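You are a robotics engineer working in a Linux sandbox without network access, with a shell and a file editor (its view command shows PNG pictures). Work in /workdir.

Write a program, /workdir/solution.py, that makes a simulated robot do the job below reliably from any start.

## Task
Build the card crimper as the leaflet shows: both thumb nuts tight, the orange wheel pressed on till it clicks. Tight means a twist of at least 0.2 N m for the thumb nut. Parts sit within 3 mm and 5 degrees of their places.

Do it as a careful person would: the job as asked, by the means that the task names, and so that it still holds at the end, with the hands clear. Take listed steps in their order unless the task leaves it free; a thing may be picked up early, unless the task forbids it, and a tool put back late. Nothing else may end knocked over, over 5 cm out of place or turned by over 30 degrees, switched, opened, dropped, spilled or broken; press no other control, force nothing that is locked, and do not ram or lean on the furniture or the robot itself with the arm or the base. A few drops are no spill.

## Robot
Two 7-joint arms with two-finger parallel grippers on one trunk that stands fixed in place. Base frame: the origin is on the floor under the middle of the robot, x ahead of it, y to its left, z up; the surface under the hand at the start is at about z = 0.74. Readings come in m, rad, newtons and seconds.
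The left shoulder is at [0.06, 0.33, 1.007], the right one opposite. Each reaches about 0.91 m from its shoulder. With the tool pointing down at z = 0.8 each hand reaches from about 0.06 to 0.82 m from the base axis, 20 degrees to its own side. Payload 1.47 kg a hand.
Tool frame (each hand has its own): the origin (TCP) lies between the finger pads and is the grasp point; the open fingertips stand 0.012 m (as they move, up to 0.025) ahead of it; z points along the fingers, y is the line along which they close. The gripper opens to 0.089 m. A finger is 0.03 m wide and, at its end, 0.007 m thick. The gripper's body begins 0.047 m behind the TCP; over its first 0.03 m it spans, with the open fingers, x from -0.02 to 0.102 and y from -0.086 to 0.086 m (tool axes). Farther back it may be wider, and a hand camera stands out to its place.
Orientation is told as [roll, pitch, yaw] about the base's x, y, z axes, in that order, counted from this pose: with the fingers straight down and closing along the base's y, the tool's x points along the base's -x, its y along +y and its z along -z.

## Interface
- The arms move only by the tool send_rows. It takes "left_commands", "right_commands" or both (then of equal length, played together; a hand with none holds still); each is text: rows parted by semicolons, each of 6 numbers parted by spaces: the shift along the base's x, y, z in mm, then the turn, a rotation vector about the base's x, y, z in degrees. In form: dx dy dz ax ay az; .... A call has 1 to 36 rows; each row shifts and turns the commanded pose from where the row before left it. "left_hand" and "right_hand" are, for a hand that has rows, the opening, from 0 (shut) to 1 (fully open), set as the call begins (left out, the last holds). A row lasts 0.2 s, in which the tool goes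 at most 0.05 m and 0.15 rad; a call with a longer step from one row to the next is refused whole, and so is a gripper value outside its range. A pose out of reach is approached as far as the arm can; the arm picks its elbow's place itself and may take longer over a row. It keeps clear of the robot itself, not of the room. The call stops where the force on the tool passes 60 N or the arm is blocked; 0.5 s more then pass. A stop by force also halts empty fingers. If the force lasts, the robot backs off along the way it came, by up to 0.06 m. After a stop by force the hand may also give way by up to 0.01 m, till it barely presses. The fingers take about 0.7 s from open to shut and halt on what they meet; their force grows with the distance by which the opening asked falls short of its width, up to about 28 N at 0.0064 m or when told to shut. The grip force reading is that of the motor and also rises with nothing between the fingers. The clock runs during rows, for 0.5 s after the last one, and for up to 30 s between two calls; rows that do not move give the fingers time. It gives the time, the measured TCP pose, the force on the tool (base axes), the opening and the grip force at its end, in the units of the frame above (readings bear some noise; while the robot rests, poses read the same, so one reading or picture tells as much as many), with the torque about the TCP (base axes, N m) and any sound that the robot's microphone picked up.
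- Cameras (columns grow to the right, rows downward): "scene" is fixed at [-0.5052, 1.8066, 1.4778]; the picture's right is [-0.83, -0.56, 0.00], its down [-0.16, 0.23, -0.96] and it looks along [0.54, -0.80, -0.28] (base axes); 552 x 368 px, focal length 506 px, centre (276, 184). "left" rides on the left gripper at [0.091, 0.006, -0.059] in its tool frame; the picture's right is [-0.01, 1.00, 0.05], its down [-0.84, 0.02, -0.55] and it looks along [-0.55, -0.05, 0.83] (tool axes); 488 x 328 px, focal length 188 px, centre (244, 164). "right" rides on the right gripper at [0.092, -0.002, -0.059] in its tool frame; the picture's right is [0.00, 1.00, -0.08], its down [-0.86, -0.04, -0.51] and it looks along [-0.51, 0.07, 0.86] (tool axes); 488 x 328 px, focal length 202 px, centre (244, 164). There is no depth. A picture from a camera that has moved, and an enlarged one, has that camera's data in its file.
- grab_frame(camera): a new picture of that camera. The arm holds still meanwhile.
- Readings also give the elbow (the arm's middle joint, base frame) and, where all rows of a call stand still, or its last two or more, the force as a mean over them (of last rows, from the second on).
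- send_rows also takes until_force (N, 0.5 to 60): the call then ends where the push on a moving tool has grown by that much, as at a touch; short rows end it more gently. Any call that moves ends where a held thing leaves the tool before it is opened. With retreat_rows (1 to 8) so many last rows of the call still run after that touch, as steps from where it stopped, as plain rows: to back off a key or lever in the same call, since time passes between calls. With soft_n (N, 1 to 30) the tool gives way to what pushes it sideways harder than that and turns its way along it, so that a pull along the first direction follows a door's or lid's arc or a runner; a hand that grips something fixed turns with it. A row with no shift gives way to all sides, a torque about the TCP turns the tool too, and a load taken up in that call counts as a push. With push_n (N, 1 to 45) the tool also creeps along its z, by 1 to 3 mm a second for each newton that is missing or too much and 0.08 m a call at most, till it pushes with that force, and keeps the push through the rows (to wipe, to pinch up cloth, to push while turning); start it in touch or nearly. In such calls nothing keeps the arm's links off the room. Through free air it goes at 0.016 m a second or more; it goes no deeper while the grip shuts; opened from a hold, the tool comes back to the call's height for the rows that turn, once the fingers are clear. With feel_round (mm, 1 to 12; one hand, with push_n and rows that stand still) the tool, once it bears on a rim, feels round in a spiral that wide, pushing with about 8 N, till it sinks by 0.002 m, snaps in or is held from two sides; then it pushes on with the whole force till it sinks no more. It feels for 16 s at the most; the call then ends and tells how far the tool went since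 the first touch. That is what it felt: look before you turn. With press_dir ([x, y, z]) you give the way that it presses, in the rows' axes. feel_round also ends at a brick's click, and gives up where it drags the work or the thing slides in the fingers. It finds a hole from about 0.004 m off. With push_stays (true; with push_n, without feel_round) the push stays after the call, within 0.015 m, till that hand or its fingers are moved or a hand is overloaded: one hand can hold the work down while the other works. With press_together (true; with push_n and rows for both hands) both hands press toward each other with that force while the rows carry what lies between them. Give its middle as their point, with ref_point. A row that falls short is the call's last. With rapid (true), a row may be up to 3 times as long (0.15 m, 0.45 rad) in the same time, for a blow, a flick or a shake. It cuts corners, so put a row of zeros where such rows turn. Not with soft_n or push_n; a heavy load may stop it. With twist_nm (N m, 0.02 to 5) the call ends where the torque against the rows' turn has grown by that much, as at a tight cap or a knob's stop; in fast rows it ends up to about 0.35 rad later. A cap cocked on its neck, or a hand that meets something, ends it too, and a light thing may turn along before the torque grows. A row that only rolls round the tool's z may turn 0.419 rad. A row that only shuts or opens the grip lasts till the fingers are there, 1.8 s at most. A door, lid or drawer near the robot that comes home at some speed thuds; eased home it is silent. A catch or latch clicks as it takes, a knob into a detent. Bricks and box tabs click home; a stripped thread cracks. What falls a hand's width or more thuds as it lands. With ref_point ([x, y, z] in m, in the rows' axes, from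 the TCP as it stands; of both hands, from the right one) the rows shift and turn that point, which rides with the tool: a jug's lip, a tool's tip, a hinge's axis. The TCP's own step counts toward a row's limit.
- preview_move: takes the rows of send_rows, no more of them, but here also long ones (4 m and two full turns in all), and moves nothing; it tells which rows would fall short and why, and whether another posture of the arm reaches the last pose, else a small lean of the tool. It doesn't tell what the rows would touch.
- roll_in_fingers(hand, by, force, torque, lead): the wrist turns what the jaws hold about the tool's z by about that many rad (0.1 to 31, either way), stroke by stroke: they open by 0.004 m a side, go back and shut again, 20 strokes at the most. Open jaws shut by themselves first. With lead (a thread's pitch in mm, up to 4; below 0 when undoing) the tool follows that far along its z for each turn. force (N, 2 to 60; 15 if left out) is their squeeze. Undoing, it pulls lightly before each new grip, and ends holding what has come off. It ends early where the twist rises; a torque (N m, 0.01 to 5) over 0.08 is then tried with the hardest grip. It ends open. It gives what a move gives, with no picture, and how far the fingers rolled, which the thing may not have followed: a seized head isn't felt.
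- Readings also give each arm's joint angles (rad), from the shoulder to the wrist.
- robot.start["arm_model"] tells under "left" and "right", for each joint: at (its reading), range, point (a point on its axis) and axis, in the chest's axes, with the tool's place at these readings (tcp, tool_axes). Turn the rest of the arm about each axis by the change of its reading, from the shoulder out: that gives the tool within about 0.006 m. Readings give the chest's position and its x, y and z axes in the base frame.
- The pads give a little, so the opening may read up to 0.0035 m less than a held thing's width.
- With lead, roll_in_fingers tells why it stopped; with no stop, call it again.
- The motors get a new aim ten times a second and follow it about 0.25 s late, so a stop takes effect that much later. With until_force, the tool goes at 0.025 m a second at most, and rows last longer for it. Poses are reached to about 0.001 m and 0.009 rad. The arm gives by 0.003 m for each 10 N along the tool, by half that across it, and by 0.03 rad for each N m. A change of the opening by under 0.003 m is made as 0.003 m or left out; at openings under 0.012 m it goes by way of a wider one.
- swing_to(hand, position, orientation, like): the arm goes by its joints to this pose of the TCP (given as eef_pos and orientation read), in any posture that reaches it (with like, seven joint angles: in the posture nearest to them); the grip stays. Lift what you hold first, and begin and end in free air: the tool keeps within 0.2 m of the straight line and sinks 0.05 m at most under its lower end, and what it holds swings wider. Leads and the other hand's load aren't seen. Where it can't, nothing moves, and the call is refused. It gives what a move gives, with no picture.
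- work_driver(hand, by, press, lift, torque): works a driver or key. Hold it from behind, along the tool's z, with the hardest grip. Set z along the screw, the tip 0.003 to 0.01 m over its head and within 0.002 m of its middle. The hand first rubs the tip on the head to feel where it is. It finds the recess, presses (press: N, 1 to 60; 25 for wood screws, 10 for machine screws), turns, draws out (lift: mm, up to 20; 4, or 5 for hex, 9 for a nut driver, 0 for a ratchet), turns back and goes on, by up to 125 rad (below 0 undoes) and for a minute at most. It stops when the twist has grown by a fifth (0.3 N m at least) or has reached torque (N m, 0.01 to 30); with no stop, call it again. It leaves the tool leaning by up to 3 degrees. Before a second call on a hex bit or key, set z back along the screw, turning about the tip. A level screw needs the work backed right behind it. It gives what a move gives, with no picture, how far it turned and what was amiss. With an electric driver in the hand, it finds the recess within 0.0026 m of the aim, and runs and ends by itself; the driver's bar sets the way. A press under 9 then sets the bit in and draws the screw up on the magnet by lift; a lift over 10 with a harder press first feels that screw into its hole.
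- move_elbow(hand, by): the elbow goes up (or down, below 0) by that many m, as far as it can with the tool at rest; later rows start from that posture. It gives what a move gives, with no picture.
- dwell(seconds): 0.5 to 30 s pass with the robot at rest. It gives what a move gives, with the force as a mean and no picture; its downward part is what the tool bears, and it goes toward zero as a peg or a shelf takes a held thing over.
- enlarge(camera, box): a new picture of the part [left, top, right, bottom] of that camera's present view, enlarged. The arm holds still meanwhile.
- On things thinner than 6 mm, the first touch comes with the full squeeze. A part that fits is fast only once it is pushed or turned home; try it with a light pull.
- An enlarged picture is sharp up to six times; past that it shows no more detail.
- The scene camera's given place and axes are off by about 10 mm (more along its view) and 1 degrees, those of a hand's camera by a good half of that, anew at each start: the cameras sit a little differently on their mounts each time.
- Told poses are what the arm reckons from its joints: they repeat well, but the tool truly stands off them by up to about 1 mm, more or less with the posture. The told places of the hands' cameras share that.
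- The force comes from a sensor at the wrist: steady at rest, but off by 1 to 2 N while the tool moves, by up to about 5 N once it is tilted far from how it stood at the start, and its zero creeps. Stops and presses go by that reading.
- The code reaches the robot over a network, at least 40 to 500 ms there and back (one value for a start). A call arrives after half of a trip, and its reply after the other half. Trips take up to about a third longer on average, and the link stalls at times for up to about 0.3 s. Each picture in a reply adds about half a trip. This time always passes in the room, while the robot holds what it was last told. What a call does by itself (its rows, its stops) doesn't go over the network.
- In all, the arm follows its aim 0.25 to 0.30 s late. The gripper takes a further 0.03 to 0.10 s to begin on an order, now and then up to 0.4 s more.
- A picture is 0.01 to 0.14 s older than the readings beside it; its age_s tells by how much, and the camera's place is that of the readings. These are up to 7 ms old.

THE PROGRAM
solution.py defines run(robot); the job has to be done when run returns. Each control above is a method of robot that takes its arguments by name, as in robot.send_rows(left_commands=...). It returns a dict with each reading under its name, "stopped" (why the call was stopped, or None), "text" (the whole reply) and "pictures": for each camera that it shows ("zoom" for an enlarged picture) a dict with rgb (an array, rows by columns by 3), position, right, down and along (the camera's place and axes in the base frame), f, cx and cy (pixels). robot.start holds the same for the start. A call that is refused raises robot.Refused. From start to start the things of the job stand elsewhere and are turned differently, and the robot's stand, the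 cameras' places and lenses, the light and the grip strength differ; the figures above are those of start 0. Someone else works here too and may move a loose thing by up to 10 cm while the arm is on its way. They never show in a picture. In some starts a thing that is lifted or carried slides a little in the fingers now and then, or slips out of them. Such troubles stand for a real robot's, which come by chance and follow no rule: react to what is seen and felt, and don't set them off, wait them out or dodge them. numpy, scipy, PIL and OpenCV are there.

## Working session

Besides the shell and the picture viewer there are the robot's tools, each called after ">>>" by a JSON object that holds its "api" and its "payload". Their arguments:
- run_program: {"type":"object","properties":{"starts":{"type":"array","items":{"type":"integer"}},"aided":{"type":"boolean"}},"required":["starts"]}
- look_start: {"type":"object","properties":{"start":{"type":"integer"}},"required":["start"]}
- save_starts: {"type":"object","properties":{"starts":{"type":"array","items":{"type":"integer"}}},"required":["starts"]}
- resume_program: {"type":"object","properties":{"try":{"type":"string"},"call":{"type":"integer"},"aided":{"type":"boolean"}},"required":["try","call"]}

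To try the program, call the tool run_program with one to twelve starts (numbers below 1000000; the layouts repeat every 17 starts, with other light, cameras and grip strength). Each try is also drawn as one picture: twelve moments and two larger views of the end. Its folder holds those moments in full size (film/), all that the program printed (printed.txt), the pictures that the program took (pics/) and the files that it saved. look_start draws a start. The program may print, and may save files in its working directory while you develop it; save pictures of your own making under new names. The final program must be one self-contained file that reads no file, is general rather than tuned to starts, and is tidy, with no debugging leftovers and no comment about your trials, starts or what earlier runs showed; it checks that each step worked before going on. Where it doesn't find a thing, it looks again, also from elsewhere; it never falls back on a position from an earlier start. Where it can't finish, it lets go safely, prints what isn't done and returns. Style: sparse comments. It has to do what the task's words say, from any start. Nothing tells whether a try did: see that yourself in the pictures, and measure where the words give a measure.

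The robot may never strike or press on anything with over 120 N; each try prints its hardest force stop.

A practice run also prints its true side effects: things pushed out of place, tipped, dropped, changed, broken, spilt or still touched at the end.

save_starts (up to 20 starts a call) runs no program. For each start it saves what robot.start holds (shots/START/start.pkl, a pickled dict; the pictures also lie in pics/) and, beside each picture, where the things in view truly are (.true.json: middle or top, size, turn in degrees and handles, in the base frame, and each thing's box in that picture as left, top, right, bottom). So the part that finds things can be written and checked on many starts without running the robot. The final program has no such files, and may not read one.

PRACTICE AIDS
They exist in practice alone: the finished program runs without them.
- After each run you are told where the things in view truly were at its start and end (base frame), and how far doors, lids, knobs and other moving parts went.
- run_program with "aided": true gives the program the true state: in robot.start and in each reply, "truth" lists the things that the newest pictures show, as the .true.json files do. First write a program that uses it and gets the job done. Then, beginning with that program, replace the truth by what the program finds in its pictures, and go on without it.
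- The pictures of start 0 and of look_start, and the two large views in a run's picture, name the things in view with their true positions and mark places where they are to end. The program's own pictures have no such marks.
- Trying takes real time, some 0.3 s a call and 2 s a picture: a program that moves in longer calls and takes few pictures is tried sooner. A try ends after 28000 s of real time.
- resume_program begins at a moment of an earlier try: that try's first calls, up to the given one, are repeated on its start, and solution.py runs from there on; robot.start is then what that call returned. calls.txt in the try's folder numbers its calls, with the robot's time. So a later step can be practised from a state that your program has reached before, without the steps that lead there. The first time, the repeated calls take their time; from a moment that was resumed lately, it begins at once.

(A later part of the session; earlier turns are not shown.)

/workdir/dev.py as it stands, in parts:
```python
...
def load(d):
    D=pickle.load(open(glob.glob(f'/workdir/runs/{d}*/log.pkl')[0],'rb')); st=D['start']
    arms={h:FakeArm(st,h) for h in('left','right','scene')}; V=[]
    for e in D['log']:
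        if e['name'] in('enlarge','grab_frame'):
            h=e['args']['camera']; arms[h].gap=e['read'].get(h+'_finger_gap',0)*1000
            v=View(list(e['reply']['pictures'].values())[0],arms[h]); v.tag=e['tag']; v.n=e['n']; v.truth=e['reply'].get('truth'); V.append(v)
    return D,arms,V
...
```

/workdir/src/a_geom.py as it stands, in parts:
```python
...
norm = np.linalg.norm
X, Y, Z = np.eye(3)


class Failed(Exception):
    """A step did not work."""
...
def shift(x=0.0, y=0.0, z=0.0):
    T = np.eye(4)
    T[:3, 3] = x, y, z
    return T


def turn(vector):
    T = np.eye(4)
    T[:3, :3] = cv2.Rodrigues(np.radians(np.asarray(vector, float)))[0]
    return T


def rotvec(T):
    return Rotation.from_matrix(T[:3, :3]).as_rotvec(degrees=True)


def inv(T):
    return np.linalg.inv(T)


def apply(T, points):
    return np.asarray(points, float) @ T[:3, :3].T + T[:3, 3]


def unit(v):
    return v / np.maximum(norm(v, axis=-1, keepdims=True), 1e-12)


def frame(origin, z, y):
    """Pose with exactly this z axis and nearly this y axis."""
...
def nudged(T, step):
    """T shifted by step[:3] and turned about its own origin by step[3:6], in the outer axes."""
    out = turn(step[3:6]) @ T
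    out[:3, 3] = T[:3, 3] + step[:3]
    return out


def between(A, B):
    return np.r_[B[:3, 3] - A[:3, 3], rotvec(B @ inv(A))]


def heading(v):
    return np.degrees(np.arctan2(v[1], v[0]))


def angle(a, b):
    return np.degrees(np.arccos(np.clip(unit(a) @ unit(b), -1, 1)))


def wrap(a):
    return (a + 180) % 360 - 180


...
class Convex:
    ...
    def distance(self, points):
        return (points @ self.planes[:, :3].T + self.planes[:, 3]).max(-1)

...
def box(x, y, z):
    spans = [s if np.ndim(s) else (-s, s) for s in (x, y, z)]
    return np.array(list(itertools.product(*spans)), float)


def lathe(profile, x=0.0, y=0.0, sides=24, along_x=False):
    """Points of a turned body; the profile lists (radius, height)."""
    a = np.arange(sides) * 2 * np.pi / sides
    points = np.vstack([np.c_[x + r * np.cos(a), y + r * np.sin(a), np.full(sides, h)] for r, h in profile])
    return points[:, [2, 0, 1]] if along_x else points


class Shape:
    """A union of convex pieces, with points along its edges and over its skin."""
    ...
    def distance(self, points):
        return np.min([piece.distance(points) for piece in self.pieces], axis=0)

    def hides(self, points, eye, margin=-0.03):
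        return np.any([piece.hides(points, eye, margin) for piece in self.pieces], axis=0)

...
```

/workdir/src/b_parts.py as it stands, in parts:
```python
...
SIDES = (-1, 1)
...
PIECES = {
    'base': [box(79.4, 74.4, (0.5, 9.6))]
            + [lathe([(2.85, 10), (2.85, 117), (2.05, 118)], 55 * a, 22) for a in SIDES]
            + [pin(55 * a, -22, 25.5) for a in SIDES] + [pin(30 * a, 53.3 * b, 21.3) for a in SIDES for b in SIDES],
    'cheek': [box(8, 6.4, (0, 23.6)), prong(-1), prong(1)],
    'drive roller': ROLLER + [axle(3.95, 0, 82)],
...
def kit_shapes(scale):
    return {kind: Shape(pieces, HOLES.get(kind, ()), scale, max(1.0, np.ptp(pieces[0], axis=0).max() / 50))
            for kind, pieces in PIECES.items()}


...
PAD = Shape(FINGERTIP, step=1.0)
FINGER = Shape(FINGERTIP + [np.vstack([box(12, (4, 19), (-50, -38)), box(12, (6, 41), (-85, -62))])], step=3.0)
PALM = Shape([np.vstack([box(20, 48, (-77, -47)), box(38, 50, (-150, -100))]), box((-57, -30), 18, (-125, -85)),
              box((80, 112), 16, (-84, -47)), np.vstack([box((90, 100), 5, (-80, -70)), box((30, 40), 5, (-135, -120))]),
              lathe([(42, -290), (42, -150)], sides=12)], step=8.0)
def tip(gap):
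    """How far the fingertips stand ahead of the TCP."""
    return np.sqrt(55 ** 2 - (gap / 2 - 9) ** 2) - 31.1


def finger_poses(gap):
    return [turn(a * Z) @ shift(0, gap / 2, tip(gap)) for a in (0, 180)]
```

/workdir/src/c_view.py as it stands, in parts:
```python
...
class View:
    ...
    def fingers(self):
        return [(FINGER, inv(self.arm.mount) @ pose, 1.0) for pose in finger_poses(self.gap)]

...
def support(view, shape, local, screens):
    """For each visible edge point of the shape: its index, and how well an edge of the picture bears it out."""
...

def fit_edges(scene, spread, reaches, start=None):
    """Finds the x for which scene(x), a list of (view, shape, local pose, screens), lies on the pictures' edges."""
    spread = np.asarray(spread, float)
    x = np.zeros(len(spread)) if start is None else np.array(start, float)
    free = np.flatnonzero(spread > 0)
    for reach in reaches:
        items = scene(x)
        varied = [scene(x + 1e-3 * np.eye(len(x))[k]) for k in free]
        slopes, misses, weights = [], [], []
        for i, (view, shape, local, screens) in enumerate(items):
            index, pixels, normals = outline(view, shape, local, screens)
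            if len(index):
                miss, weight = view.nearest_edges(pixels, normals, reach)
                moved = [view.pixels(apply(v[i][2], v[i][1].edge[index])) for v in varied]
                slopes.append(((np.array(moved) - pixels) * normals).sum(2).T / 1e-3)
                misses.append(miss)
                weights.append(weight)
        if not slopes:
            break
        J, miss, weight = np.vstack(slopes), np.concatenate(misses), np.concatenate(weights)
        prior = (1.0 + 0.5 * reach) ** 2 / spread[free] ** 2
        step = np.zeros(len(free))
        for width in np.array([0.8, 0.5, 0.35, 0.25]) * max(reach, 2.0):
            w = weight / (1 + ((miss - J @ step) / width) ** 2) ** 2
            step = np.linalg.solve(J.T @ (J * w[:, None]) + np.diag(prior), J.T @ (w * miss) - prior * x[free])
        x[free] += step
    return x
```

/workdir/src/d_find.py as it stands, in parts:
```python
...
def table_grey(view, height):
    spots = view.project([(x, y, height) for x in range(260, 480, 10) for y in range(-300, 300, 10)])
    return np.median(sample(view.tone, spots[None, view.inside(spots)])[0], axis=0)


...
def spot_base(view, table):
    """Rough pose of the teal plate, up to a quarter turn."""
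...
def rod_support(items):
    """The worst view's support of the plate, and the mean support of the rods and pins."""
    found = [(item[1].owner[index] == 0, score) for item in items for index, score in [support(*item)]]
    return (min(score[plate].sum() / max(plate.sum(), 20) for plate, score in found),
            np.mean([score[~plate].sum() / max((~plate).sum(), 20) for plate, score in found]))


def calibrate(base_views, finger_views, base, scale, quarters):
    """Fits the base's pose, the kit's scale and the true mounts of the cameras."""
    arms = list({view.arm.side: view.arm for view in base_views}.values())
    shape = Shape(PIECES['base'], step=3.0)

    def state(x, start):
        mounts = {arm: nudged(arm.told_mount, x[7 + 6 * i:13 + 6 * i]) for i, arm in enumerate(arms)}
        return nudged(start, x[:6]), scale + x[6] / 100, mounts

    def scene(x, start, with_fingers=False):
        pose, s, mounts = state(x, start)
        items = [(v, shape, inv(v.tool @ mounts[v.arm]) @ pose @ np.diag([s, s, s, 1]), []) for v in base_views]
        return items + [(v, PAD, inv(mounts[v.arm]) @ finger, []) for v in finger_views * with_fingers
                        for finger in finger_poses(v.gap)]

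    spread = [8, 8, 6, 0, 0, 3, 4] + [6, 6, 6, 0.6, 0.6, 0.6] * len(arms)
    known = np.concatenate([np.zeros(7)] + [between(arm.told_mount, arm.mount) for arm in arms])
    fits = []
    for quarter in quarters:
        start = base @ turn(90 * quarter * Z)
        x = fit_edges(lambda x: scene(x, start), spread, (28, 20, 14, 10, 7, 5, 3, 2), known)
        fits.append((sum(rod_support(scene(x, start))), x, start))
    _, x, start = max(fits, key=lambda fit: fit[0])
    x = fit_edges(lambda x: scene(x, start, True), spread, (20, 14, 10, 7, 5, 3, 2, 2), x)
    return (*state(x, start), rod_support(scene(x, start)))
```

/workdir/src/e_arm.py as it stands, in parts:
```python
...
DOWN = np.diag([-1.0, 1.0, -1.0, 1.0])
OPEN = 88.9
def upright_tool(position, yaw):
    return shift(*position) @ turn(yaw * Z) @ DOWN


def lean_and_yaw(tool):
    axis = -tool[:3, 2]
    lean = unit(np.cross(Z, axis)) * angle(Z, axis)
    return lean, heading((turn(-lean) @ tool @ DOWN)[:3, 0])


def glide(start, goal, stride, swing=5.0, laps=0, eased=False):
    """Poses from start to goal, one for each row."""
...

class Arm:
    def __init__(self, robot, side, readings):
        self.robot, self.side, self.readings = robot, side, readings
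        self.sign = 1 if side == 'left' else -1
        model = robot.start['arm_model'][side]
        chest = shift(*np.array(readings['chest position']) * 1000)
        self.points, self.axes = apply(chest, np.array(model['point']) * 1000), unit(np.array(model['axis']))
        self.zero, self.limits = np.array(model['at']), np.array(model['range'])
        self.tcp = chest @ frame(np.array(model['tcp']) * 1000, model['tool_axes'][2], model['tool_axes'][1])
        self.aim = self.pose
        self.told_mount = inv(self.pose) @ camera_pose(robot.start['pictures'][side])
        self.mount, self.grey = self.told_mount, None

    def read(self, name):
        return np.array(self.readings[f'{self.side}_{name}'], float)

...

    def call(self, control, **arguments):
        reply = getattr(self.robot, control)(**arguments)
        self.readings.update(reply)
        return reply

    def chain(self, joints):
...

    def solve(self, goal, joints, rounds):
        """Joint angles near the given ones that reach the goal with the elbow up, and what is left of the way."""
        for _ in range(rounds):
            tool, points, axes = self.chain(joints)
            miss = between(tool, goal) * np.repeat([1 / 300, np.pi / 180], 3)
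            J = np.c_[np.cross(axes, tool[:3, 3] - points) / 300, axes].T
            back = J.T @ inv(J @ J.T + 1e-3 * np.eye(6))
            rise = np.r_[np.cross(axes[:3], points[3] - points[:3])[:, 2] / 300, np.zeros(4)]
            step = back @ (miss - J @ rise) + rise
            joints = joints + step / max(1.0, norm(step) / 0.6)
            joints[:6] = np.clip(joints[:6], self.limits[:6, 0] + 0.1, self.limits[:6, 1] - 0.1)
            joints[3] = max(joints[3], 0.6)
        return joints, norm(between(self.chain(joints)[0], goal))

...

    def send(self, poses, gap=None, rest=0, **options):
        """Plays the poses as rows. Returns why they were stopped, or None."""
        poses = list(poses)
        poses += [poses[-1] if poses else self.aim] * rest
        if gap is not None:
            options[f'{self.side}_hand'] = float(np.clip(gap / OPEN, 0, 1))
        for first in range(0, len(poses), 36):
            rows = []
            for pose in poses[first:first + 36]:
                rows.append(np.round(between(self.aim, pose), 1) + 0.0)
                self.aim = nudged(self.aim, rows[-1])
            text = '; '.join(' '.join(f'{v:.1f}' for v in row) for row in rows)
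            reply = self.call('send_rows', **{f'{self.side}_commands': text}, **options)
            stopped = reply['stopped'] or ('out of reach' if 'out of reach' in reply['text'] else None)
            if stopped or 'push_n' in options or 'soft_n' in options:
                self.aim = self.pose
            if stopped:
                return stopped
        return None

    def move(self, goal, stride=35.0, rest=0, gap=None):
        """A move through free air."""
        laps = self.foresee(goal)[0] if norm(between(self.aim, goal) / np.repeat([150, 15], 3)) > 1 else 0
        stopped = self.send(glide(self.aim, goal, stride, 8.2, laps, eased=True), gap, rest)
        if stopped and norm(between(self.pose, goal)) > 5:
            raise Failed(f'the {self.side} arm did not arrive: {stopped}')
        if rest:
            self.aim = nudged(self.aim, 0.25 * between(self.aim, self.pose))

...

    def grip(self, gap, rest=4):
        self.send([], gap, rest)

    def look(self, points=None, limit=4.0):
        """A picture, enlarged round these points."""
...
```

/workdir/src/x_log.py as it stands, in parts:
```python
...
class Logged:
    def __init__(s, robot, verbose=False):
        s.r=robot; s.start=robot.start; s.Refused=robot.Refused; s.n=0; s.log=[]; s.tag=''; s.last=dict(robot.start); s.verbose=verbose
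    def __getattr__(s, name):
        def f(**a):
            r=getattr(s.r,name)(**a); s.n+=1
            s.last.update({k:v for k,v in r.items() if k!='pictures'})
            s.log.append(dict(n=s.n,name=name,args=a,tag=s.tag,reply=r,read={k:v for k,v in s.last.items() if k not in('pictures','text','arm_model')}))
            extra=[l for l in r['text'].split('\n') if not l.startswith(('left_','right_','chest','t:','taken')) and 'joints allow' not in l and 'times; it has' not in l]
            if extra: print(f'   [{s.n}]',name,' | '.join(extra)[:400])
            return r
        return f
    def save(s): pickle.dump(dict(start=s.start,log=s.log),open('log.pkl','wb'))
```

View /tmp/m.png

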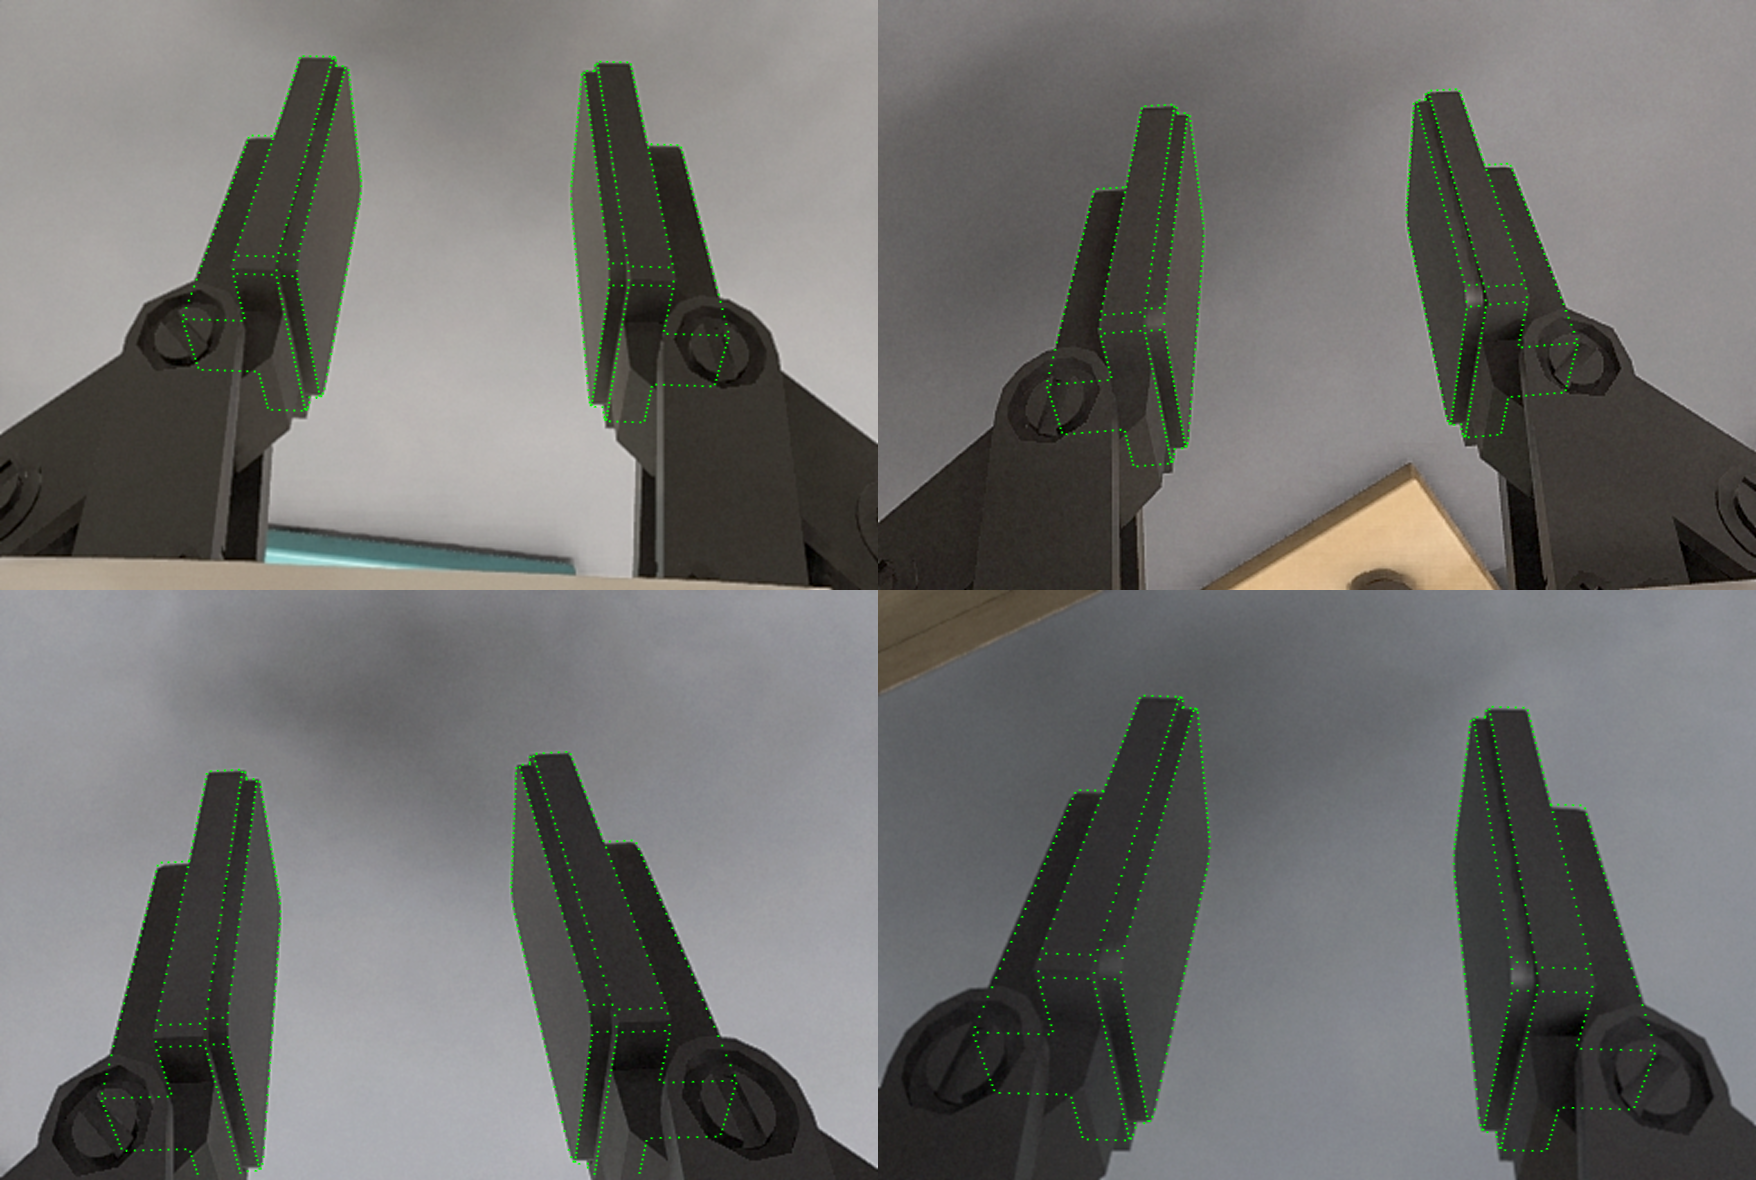

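```bash
cd /workdir
python3 - <<'E'
import re
p='/workdir/src/a_geom.py'; s=open(p).read()
s=s.replace('''    def hides(self, points, eye, margin=-0.03):
        return np.any''','''    def nearest(self, points):
        points = points[np.all((points > self.low - FAR) & (points < self.high + FAR), axis=1)]
        return self.distance(points).min() if len(points) else FAR

    def hides(self, points, eye, margin=-0.03):
        return np.any''')
s=s.replace("X, Y, Z = np.eye(3)\n","X, Y, Z = np.eye(3)\nFAR = 12.0\n")
s=s.rstrip('\n')+'''


def clearance(bodies, others):
    """The least distance, up to FAR, between two lists of (shape, pose)."""
    least = FAR
    for (a, A), (b, B) in itertools.product(bodies, others):
        if norm(apply(A, a.middle) - apply(B, b.middle)) < a.radius + b.radius + FAR:
            T = inv(A) @ B
            least = min(least, a.nearest(apply(T, b.edge)), b.nearest(apply(inv(T), a.edge)))
    return least


def corners(bodies):
    return np.vstack([apply(pose, shape.corners) for shape, pose in bodies])


'''
open(p,'w').write(s)

p='/workdir/src/b_parts.py'; s=open(p).read()
s=s.rstrip('\n')+'''


def gripper(tool, gap):
    return [(PALM, tool)] + [(FINGER, tool @ pose) for pose in finger_poses(gap)]


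'''
open(p,'w').write(s)

p='/workdir/src/d_find.py'; s=open(p).read()
a=s.index('def calibrate')
s=s[:a]+'''def finger_items(view, mount):
    return [(view, PAD, inv(mount) @ finger, []) for finger in finger_poses(view.gap)]


def mount_from_fingers(view):
    """The camera's place on the hand, from a picture of the fingers."""
    def scene(x):
        return finger_items(view, nudged(view.arm.told_mount, x))

    fits = [fit_edges(scene, [10, 10, 10, 0.6, 0.6, 0.6], (40, 28, 20, 14, 10, 7, 5, 3, 2), [x, 0, z, 0, 0, 0])
            for x in (-9, 0, 9) for z in range(-20, 21, 5)]
    return nudged(view.arm.told_mount, max(fits, key=lambda x: mean_support(scene(x))))


def calibrate(base_views, finger_views, base, scale, quarters):
    """Fits the base's pose, the kit's scale and the true mounts of the cameras."""
    arms = [view.arm for view in finger_views]
    shape = Shape(PIECES['base'], step=3.0)

    def state(x, start):
        mounts = {arm: nudged(arm.told_mount, x[7 + 6 * i:13 + 6 * i]) for i, arm in enumerate(arms)}
        return nudged(start, x[:6]), scale + x[6] / 100, mounts

    def scene(x, start):
        pose, s, mounts = state(x, start)
        items = [(v, shape, inv(v.tool @ mounts[v.arm]) @ pose @ np.diag([s, s, s, 1]), []) for v in base_views]
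        return items + [item for v in finger_views for item in finger_items(v, mounts[v.arm])]

    spread = [8, 8, 8, 0, 0, 3, 4] + [10, 10, 10, 0.6, 0.6, 0.6] * len(arms)
    known = np.concatenate([np.zeros(7)] + [between(arm.told_mount, arm.mount) for arm in arms])
    fits = []
    for quarter in quarters:
        start = base @ turn(90 * quarter * Z)
        x = fit_edges(lambda x: scene(x, start)[:len(base_views)], spread[:7] + [0] * 6 * len(arms), (28, 20, 14, 10), known)
        x = fit_edges(lambda x: scene(x, start), spread, (10, 7, 7, 5, 3, 2, 2), x)
        fits.append((*state(x, start), rod_support(scene(x, start)[:len(base_views)])))
    return max(fits, key=lambda fit: sum(fit[3]))


'''
open(p,'w').write(s)

p='/workdir/src/c_view.py'; s=open(p).read()
s=s.replace('''def fit_edges(''','''def mean_support(items):
    scores = np.concatenate([support(*item)[1] for item in items])
    return scores.sum() / max(len(scores), 25)


def fit_edges(''')
open(p,'w').write(s)

p='/workdir/src/e_arm.py'; s=open(p).read()
a=s.index('def lean_and_yaw'); b=s.index('class Arm')
s=s[:a]+'''def glide(start, goal, stride, swing=8.0, eased=False):
    """Poses on the straight way from start to goal, one for each row."""
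    way = between(start, goal)
    count = int(max(norm(way[:3]) / stride, norm(way[3:]) / swing)) + 1
    pace = np.r_[0.3, 0.65, np.ones(count - 1), 0.65, 0.3] if eased and count > 1 else np.ones(count)
    return [nudged(start, t * way) for t in np.cumsum(pace) / pace.sum()]


'''+s[b:]
a=s.index('    def solve'); b=s.index('    def send')
s=s[:a]+'''    def posture(self, goal):
        """Joint angles that reach the goal with the elbow up and with room at every joint, or None."""
        wrist = apply(goal, (0, 0, -240)) - self.points[0]
        if not 200 < norm(wrist) < 730:
            return None
        joints = np.array([-self.sign * np.radians(heading(wrist)), 0.2, 0, 1.7, 0, 1.25, 0])
        joints[6] = np.radians(self.sign * rotvec(goal @ inv(self.chain(joints)[0]))[2])
        for _ in range(12):
            tool, points, axes = self.chain(joints)
            miss = between(tool, goal)
            if norm(miss) < 0.5:
                joints[6] = np.radians(wrap(np.degrees(joints[6])))
                free = np.all((joints > self.limits[:, 0] + 0.25) & (joints < self.limits[:, 1] - 0.25))
                return joints if free and joints[3] > 0.65 and joints[5] > 0.4 else None
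            J = np.c_[np.cross(axes, tool[:3, 3] - points) / 300, axes].T * [1, 1, 0, 1, 1, 1, 1]
            step = J.T @ np.linalg.solve(J @ J.T + 1e-3 * np.eye(6), miss * np.repeat([1 / 300, np.pi / 180], 3))
            joints = joints + step / max(1.0, norm(step) / 0.8)
        return None

    def outward(self, point):
        return unit((point - self.points[0]) * [1, 1, 0])

'''+s[b:]
a=s.index('    def move'); b=s.index('    def grip')
s=s[:a]+'''    def move(self, goal, stride=30.0, rest=0, gap=None):
        """A straight move through free air."""
        stopped = self.send(glide(self.aim, goal, stride, eased=True), gap, rest)
        if stopped and norm(between(self.pose, goal)) > 5:
            raise Failed(f'the {self.side} arm did not arrive: {stopped}')

    def swing(self, goal):
        """A long move, made by the joints so that the elbow stays up."""
        try:
            reply = self.call('swing_to', hand=self.side, position=(goal[:3, 3] / 1000).tolist(),
                              orientation=Rotation.from_matrix((goal @ DOWN)[:3, :3]).as_euler('xyz').tolist(),
                              like=self.posture(goal).tolist())
        except self.robot.Refused as refusal:
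            raise Failed(f'the {self.side} arm cannot get there: {refusal}')
        self.aim = self.pose
        if norm(between(self.pose, goal)) > 8:
            raise Failed(f'the {self.side} arm did not arrive: {reply["stopped"]}')

    def vantage(self, target, yaw, distance, lowest, slant=28.0):
        """A reachable pose from which the camera sees the target, leaning toward the shoulder if need be."""
        sight = self.mount[:3, 3] + distance * (turn(-slant * Y)[:3, 2])
        for lean, spin in itertools.product(range(0, 50, 6), (0, 15, -15, 30, -30)):
            leaning = turn(lean * np.cross(self.outward(target), Z))
            pose = shift(*target) @ leaning @ turn((yaw + spin) * Z) @ DOWN @ shift(*-sight)
            pose[2, 3] = max(pose[2, 3], lowest)
            if self.posture(pose) is not None:
                return pose
        raise Failed('no place to look from')

'''+s[b:]
s=s.replace("self.mount, self.grey = self.told_mount, None","self.mount, self.grey, self.load = self.told_mount, None, None")
s=s.replace('''    def call(self, control''','''    def bodies(self, tool):
        """The gripper and what it holds, at this pose."""
        return gripper(tool, self.gap) + ([(self.load.shape, tool @ self.load.pose)] if self.load else [])

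    def call(self, control''')
open(p,'w').write(s)
E
cat > src/f_grasp.py <<'E'
# ---------------------------------------------------------------- grasps

ANY_PITCH = [a + b for a in (0, 90, 180, -90) for b in (0, 8, -8, 16, -16, 22, -22, 28, -28, 36, -36)]
# Middle, closing axis, width, how far the fingertips may reach past the middle, and the cost of choosing it.
PINCHES = {
    'base': [((0, -53.3, 21.3), X, 65.7, (9.5, 7, 5), 0)]
            + [((30 * a, 53.3 * b, 21.3), axis, 5.7, (9.5, 7, 5), 200) for a in SIDES for b in SIDES for axis in (X, Y)],
    'cheek': [((0, 0, 68), Y, 64, (12, 5, 1), 0), ((0, 0, 68), X, 16, (12, 5), 25),
              ((0, 0, 42), Y, 64, (5, 1), 30), ((0, 0, 20), X, 16, (12,), 40)],
    'drive roller': [((0, 0, 0), Y, 27, (10, 6), 0)],
    'red roller': [((0, 0, 0), Y, 27, (10, 6), 0)],
    'block': [((0, 0, 15), X, 22.5, (6, 3, 0), 0), ((0, 0, 15), Y, 19.8, (6, 3, 0), 10)],
    'feed table': [((x, 0, 37.4), Y, 31.6, (10, 5), abs(x)) for x in (0, 14, -14)]
                  + [((30 * a, 0, 15), X, 20, (8, 3), 20) for a in SIDES] + [((0, 0, 37.4), Z, 5.7, (6,), 60)],
    'top bar': [((x, 0, 4), Y, 46, (3, 1, -1), abs(x)) for x in (0, 14, -14)],
    'nut': [((0, 0, 11.5), Y, 27.5, (6, 3, 0.5), 0)],
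    'wheel': [((0, 0, 15), Y, 41.6, (6, 3, 0), 0)],
}
HALF_TURN = [np.eye(4), turn(180 * Z)]
ROLLS = [turn(a * X) for a in range(-32, 33, 8)]
SYMMETRIES = {
    'base': [np.eye(4)], 'cheek': HALF_TURN, 'block': HALF_TURN, 'feed table': HALF_TURN, 'top bar': [np.eye(4)],
    'drive roller': ROLLS, 'red roller': [a @ b for a in HALF_TURN for b in ROLLS],
    'nut': [turn(a * Z) for a in range(0, 360, 15)], 'wheel': [turn(a * Z) for a in range(0, 360, 15)],
}


class Thing:
    def __init__(self, kind, shape, pose):
        self.kind, self.shape, self.pose = kind, shape, pose

    def __iter__(self):
        return iter((self.shape, self.pose))

    @property
    def middle(self):
        return apply(self.pose, self.shape.middle)


class Grasp:
    """The tool's pose in a part's frame, with the width that the fingers meet."""

    def __init__(self, pinch, scale, side, pitch, roll, bite):
        middle, axis, width, bites, cost = pinch
        self.width, self.roll = width * scale, roll
        self.cost = cost + 2 * abs(roll) + 4 * (bites[0] - bite)
        square = frame(np.array(middle) * scale, Y if axis[2] else -Z, side * axis)
        self.tool = square @ turn(pitch * Y) @ turn(roll * X) @ shift(z=bite * scale - tip(self.width))


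def grasps_of(kind, scale, rolls=(0,)):
    return [Grasp(pinch, scale, *choice) for pinch in PINCHES[kind]
            for choice in itertools.product(SIDES, ANY_PITCH, rolls, pinch[3])]


def lean(tool):
    return angle(tool[:3, 2], -Z)


E
cat > src/g_bench.py <<'E'
# ---------------------------------------------------------------- the workbench

class Bench:
    """What is known of the table and the things on it, and how the hands get about."""

    def __init__(self, robot):
        self.robot = robot
        readings = dict(robot.start)
        self.left, self.right = self.arms = Arm(robot, 'left', readings), Arm(robot, 'right', readings)
        self.table, self.scale, self.shapes = 740.0, 1.0, None
        self.base = self.origin = self.busy = None
        self.built, self.loose, self.boards = [], [], []

    def crimper(self):
        return [Thing(kind, self.shapes[kind], self.base @ place) for kind, place in [('base', np.eye(4))] + self.built]

    def obstacles(self, but=None):
        return [thing for thing in self.crimper() + self.loose + self.boards if thing is not but]

    def within_bounds(self, bodies):
        """Above the table, short of the leaflet and of the walls."""
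        x, y, z = (corners(bodies) - (0, 0, self.table)).T
        sideways = (abs(y) < 480) | (abs(y - self.origin[1]) < 590)
        return np.all((z > 0.8) & sideways & (x > 150) & (x < self.origin[0] + 270 + 0.7 * z))

    def raised(self, arm, pose):
        """The nearest reachable pose at which the hand and its load are above everything."""
        lift = max(0.0, self.table + 145 - corners(arm.bodies(pose))[:, 2].min())
        for back in (0, 8, 16, 30, 50, -20, -50):
            high = shift(*lift * Z - back * arm.outward(pose[:3, 3])) @ pose
            if arm.posture(high) is not None:
                return high
        return None

    def rise(self, arm):
        high = self.raised(arm, arm.aim)
        if high is None:
            high = shift(z=max(0.0, self.table + 170 - arm.aim[2, 3])) @ arm.aim
        if high[2, 3] > arm.aim[2, 3] + 3:
            arm.move(high)

    def park(self, arm):
        self.rise(arm)
        arm.swing(upright_tool((310, 380 * arm.sign, self.table + 270), 80 * arm.sign))
        self.busy = None

    def travel(self, arm, goal, rest=2, gap=None, alone=True):
        """Takes the hand to the goal, over the top of things; the other hand makes way."""
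        if alone and self.busy not in (None, arm):
            self.park(self.busy)
        self.busy = arm
        joints, over = arm.posture(goal), self.raised(arm, goal)
        if joints is None or over is None:
            raise Failed(f'out of the {arm.side} arm\'s reach')
        if abs(joints - arm.joints).max() > 0.3 or norm(between(arm.aim, goal)[:2]) > 15:
            self.rise(arm)
            arm.swing(over)
        arm.move(goal, rest=rest, gap=gap)

    def look_at(self, arm, target, yaw, distance, points, slant=28.0):
        self.travel(arm, arm.vantage(target, yaw * arm.sign, distance, self.table + 175, slant), gap=OPEN)
        return arm.look(points)

    def overview(self, arm, attempt=0):
        x, y = ((440, 90), (500, -20), (330, 60))[attempt % 3]
        self.travel(arm, upright_tool((x, y * arm.sign, self.table + 300), 5 * arm.sign), gap=OPEN)
        view = arm.look()
        if arm.grey is None:
            arm.grey = table_grey(view, self.table)
        return view

    def base_views(self, arm, yaws):
        bounds = apply(self.base, np.vstack([box(95, 95, (0, 10)), box(65, 65, (0, 130))]))
        return [self.look_at(arm, self.base[:3, 3] + 30 * Z, yaw, distance, bounds) for yaw, distance in yaws]

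    def measure_up(self):
        """Finds the base, and with it the table's height, the kit's scale and the cameras' mounts."""
        for arm in self.arms:
            self.park(arm)
        base_views, finger_views = [], []
        for arm in self.arms:
            self.robot.tag = 'finger'
            self.travel(arm, shift(350, 60 * arm.sign, self.table + 170) @ turn(20 * arm.sign * Z) @ turn(22 * Y) @ DOWN, 4, 36)
            finger_views.append(arm.look(apply(arm.pose, box(22, 38, (-20, 38)))))
            arm.mount = mount_from_fingers(finger_views[-1])
            for attempt in range(4):
                self.robot.tag = 'over'
                base = spot_base(self.overview(arm, attempt), self.table)
                if base is None:
                    continue
                known = bool(base_views) and attempt == 0
                self.base = self.base if known else base
                self.robot.tag = 'base'
                base_views = base_views * known + self.base_views(arm, ((0, 330), (50, 230), (120, 240)))
                self.base, scale, mounts, quality = calibrate(base_views, finger_views, self.base, self.scale, range(1 if known else 4))
                print('calib', self.base[:3, 3], heading(self.base[:3, 0]), scale, np.array(quality), [between(h.told_mount, m) for h, m in mounts.items()])
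                if min(quality) > 0.45:
                    break
            else:
                raise Failed('the base was not found')
            self.table, self.scale = self.base[2, 3], scale
            for view in base_views:
                view.arm.mount = mounts[view.arm]
        self.shapes, self.origin = kit_shapes(self.scale), self.base[:3, 3].copy()

    def crimper_items(self, view, base, screens=()):
        camera = inv(view.pose)
        parts = [(self.shapes[kind], camera @ base @ place, -0.03) for kind, place in [('base', np.eye(4))] + self.built]
        return [(view, *part[:2], view.fingers() + list(screens) + [p for p in parts if p is not part]) for part in parts]

    def track_base(self, views, reaches=(10, 7, 5, 3, 2), start=None, screens=()):
        """The base's pose near where it was thought to be, and how well the pictures bear it out."""
        start = self.base if start is None else start

        def scene(x):
            return [item for view in views for item in self.crimper_items(view, nudged(start, x), screens)]

        x = fit_edges(scene, [10, 10, 0, 0, 0, 8], reaches)
        return nudged(start, x), mean_support(scene(x))

    def find_base(self, arm):
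        for attempt in range(4):
            if attempt:
                spotted = spot_base(self.overview(arm, attempt + 1), self.table)
                self.base = self.base if spotted is None else spotted
            views = self.base_views(arm, [(40 + 50 * attempt, 280)])
            fits = [self.track_base(views, (28, 20, 14, 10, 7, 5, 3, 2), self.base @ turn(90 * quarter * Z)) for quarter in range(4)]
            base, quality = max(fits, key=lambda fit: fit[1])
            print('find_base', base[:3, 3], heading(base[:3, 0]), np.array([f[1] for f in fits]))
            if quality > 0.45:
                self.base = base
                return
        raise Failed('the base was not found')

    def opening(self, arm, tool, width, obstacles, part):
        """The widest of some openings with which the hand gets to this pose untouched, or None."""
        if not self.within_bounds(gripper(tool, width)) or clearance(gripper(tool, width), obstacles) < 0.8:
            return None
        for gap in np.minimum(width + np.array([20, 12, 6]), OPEN):
            ways = [gripper(tool @ shift(z=-back), gap) for back in (0, 15, 35)]
            if all(clearance(way[:1], obstacles + [part]) > 4 and clearance(way[1:], obstacles + [part]) > 0.8 for way in ways):
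                postures = [arm.posture(pose) for pose in (tool, tool @ shift(z=-45), shift(z=25) @ tool)]
                return gap if all(p is not None for p in postures) and np.ptp(postures, axis=0).max() < 1 else None
        return None

    def place_base(self):
        """Draws the base to where both hands reach it, with the wheel's side toward the right hand."""
        home = shift(min(420, self.origin[0] - 130), self.origin[1] / 2, self.table) @ turn(-90 * Z)
        for _ in range(12):
            way = between(self.base, home)
            if norm(way[:2]) < 30 and abs(way[5]) < 10:
                return
            between_boards = self.base[0, 3] > home[0, 3] + 50
            way[5] = 0 if between_boards else np.clip(way[5], -100, 100)
            way[1] *= not between_boards
            self.drag_base(nudged(self.base, way))
        raise Failed('the base could not be drawn near')

    def drag_base(self, goal):
        path = glide(self.base, goal, 40, 20)
        choices = [(grasp.cost + 2 * lean(grasp.tool) + 3 * (arm is not self.busy), arm, grasp)
                   for arm in self.arms for grasp in grasps_of('base', self.scale) if lean(grasp.tool) < 25]
        for _, arm, grasp in sorted(choices, key=lambda choice: choice[0]):
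            base, *others = self.obstacles()
            gap = self.opening(arm, self.base @ grasp.tool, grasp.width, others, base)
            postures = [arm.posture(pose @ grasp.tool) for pose in [self.base] + path] if gap else [None]
            if all(p is not None for p in postures) and abs(np.diff(postures, axis=0)).max() < 1:
                break
        else:
            raise Failed('no way to take hold of the base')
        print('drag', arm.side, grasp.cost, lean(grasp.tool), gap, between(self.base, goal))
        self.robot.tag = 'drag'
        self.travel(arm, self.base @ grasp.tool @ shift(z=-45), gap=gap)
        base, quality = self.track_base([arm.look(corners(self.crimper()))])
        print('  track', between(self.base, base), quality)
        if quality > 0.4:
            self.base = base
            arm.move(base @ grasp.tool @ shift(z=-16))
            if not arm.send(glide(arm.aim, base @ grasp.tool, 5), rest=1, until_force=10):
                arm.grip(0)
                print('  gap', arm.gap, grasp.width)
                if abs(arm.gap - grasp.width) < 5:
                    arm.send([pose @ grasp.tool for pose in glide(base, goal, 12, 4, eased=True)], rest=1)
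                    moved = between(base, arm.pose @ inv(grasp.tool))
                    self.base = nudged(base, moved * [1, 1, 0, 0, 0, 1])
                arm.grip(gap)
            arm.move(arm.aim @ shift(z=-30))
        self.find_base(arm)

    def survey_views(self, arm):
        middle = self.origin + (60, 265 * arm.sign, 20)
        views = []
        for yaw in (50, -50):
            self.travel(arm, arm.vantage(middle, yaw * arm.sign, 420, self.table + 200, 24), gap=OPEN)
            for part in SIDES:
                views.append(arm.look(middle + 85 * part * arm.aim[:3, 1] + lathe([(185, -20), (150, 60)], sides=12)))
        return views


E
rm src/g_job.py src/x0.py
cat > build.sh <<'E'
#!/bin/sh
cd /workdir; cat src/[a-w]_*.py src/x_log.py ${1:-t2.py} > solution.py; python3 -m py_compile solution.py
E
chmod +x build.sh
cat > t2.py <<'E'
def run(robot):
    robot=Logged(robot)
    try:
        b=Bench(robot); b.measure_up(); b.place_base()
        robot.state=dict(base=b.base,origin=b.origin,table=b.table,scale=b.scale,mounts={a.side:a.mount for a in b.arms},grey={a.side:a.grey for a in b.arms})
        for arm in sorted(b.arms,key=lambda a:a is not b.busy):
            robot.tag='survey'; b.survey_views(arm)
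    finally: robot.save()
E
sed -i "s/s.verbose=verbose/s.verbose=verbose; s.state=None/; s/dict(start=s.start,log=s.log)/dict(start=s.start,log=s.log,state=s.state)/" src/x_log.py
./build.sh
cat > /tmp/a.py <<'E'
exec(open('/workdir/dev.py').read())
D=pickle.load(open('/workdir/runs/011_start0/log.pkl','rb'))
class R: start=D['start']
for side in('left','right'):
  a=Arm(R,side,dict(D['start']))
  t=time.time()
  for r in (300,400,600,740,760,770,780,790):
    print(r,''.join('#' if a.posture(upright_tool((r,330*a.sign,780),y)) is not None else '.' for y in range(0,360,10)),a.posture(upright_tool((r,330*a.sign,780),90)))
  print((time.time()-t)/37/8)
print(a.posture(frame((420,-90,780),(0,.89,-.45),(1,0,0))),a.posture(frame((420,-90,780),(0,.89,-.45),(-1,0,0))),frame((420,-90,780),(0,.89,-.45),(1,0,0)))
E
python3 /tmp/a.py
```

```text
300 .................................... None
400 ..#################################. [ 0.   -0.03  0.    2.72  0.    0.45 -1.57]
600 ..#################################. [ 0.    0.49  0.    1.95  0.    0.7  -1.57]
740 ..#################################. [ 0.    0.95  0.    1.15  0.    1.04 -1.57]
760 ..#################################. [ 0.    1.06  0.    0.95  0.    1.13 -1.57]
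770 ..#################################. [ 0.    1.13  0.    0.83  0.    1.18 -1.57]
780 .................................... None
790 .................................... None
0.001017009889757311
300 .................................... None
400 ..#################################. [-0.   -0.03  0.    2.72  0.    0.45  1.57]
600 ..#################################. [-0.    0.49  0.    1.95  0.    0.69  1.57]
740 ..#################################. [-0.    0.95  0.    1.15  0.    1.04  1.57]
760 ..#################################. [-0.    1.06  0.    0.95  0.    1.13  1.57]
770 ..#################################. [-0.    1.13  0.    0.83  0.    1.18  1.57]
780 .................................... None
790 .................................... None
0.001022361420296334
[ 0.15  0.39  0.    2.44  1.56  1.08 -2.79] [0.15 0.39 0.   2.44 1.56 1.08 0.35] [[ -0.     1.     0.   420.  ]
 [  0.45   0.     0.89 -90.  ]
 [  0.89   0.    -0.45 780.  ]
 [  0.     0.     0.     1.  ]]
```

```bash
cd /workdir && sed -i 's/joints\[5\] > 0.4/joints[5] > 0.15/' src/e_arm.py && cat > /tmp/a.py <<'E'
exec(open('/workdir/dev.py').read())
D=pickle.load(open('/workdir/runs/011_start0/log.pkl','rb'))
class R: start=D['start']
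a=Arm(R,'right',dict(D['start'])); a.limits[6]=(-4,4)
l=Arm(R,'left',dict(D['start'])); l.limits[6]=(-4,4)
for pos in((420,0),(390,55),(420,-55)):
 for yaw in (-130,-110,-90,-70,-50):
    B=shift(*pos,740)@turn(yaw*Z)
    print(pos,yaw,a.posture(B@frame((95,0,50),(-.89,0,-.45),(0,1,0))),l.posture(B@frame((-85,0,55),(.8,0,-.6),(0,-1,0))))
E
python3 /tmp/a.py
```

```text
(420, 0) -130 None [ 0.23  0.65  0.    1.8   0.83  1.33 -2.52]
(420, 0) -110 [ 0.28  0.19  0.    2.73  2.09  0.98 -2.93] [ 0.21  0.44  0.    2.17  1.1   1.09 -2.54]
(420, 0) -90 [ 0.14  0.36  0.    2.46  1.54  1.08 -2.77] [ 0.26  0.25  0.    2.47  1.51  0.88 -2.61]
(420, 0) -70 [ 0.12  0.55  0.    2.11  1.15  1.26 -2.65] [ 0.43  0.1   0.    2.68  2.08  0.71 -2.75]
(420, 0) -50 [ 0.16  0.79  0.    1.68  0.88  1.5  -2.57] None
(390, 55) -130 None [ 0.14  0.55  0.    1.97  0.77  1.33 -2.61]
(390, 55) -110 [ 0.51  0.18  0.    2.74  2.34  0.94 -2.97] [ 0.09  0.36  0.    2.3   1.03  1.12 -2.62]
(390, 55) -90 [ 0.32  0.32  0.    2.51  1.73  1.03 -2.8 ] [ 0.11  0.16  0.    2.6   1.4   0.94 -2.67]
(390, 55) -70 [ 0.26  0.51  0.    2.18  1.28  1.19 -2.66] [ 0.26 -0.01  0.    2.84  1.93  0.78 -2.77]
(390, 55) -50 [ 0.28  0.74  0.    1.77  0.97  1.42 -2.56] None
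(420, -55) -130 None [ 0.33  0.69  0.    1.74  0.89  1.3  -2.46]
(420, -55) -110 [ 0.06  0.17  0.    2.76  1.88  1.03 -2.92] [ 0.33  0.47  0.    2.12  1.19  1.04 -2.5 ]
(420, -55) -90 [-0.02  0.35  0.    2.46  1.39  1.14 -2.78] [ 0.42  0.29  0.    2.41  1.63  0.82 -2.59]
(420, -55) -70 [-0.01  0.55  0.    2.11  1.04  1.31 -2.68] [ 0.59  0.17  0.    2.58  2.24  0.64 -2.76]
(420, -55) -50 [ 0.06  0.77  0.    1.7   0.8   1.55 -2.62] None
```

```bash
cd /workdir && sed -i 's/self.limits\[:, 0\] + 0.25) & (joints < self.limits\[:, 1\] - 0.25)/self.limits[:, 0] + 0.2) \& (joints < self.limits[:, 1] - 0.2)/' src/e_arm.py && sed -i 's/turn(-90 \* Z)/turn(-80 * Z)/; s/abs(way\[5\]) < 10/abs(way[5]) < 9/' src/g_bench.py && ./build.sh && grep -n "self.limits\[" src/e_arm.py
```

```text
80:                free = np.all((joints > self.limits[:, 0] + 0.2) & (joints < self.limits[:, 1] - 0.2))
```

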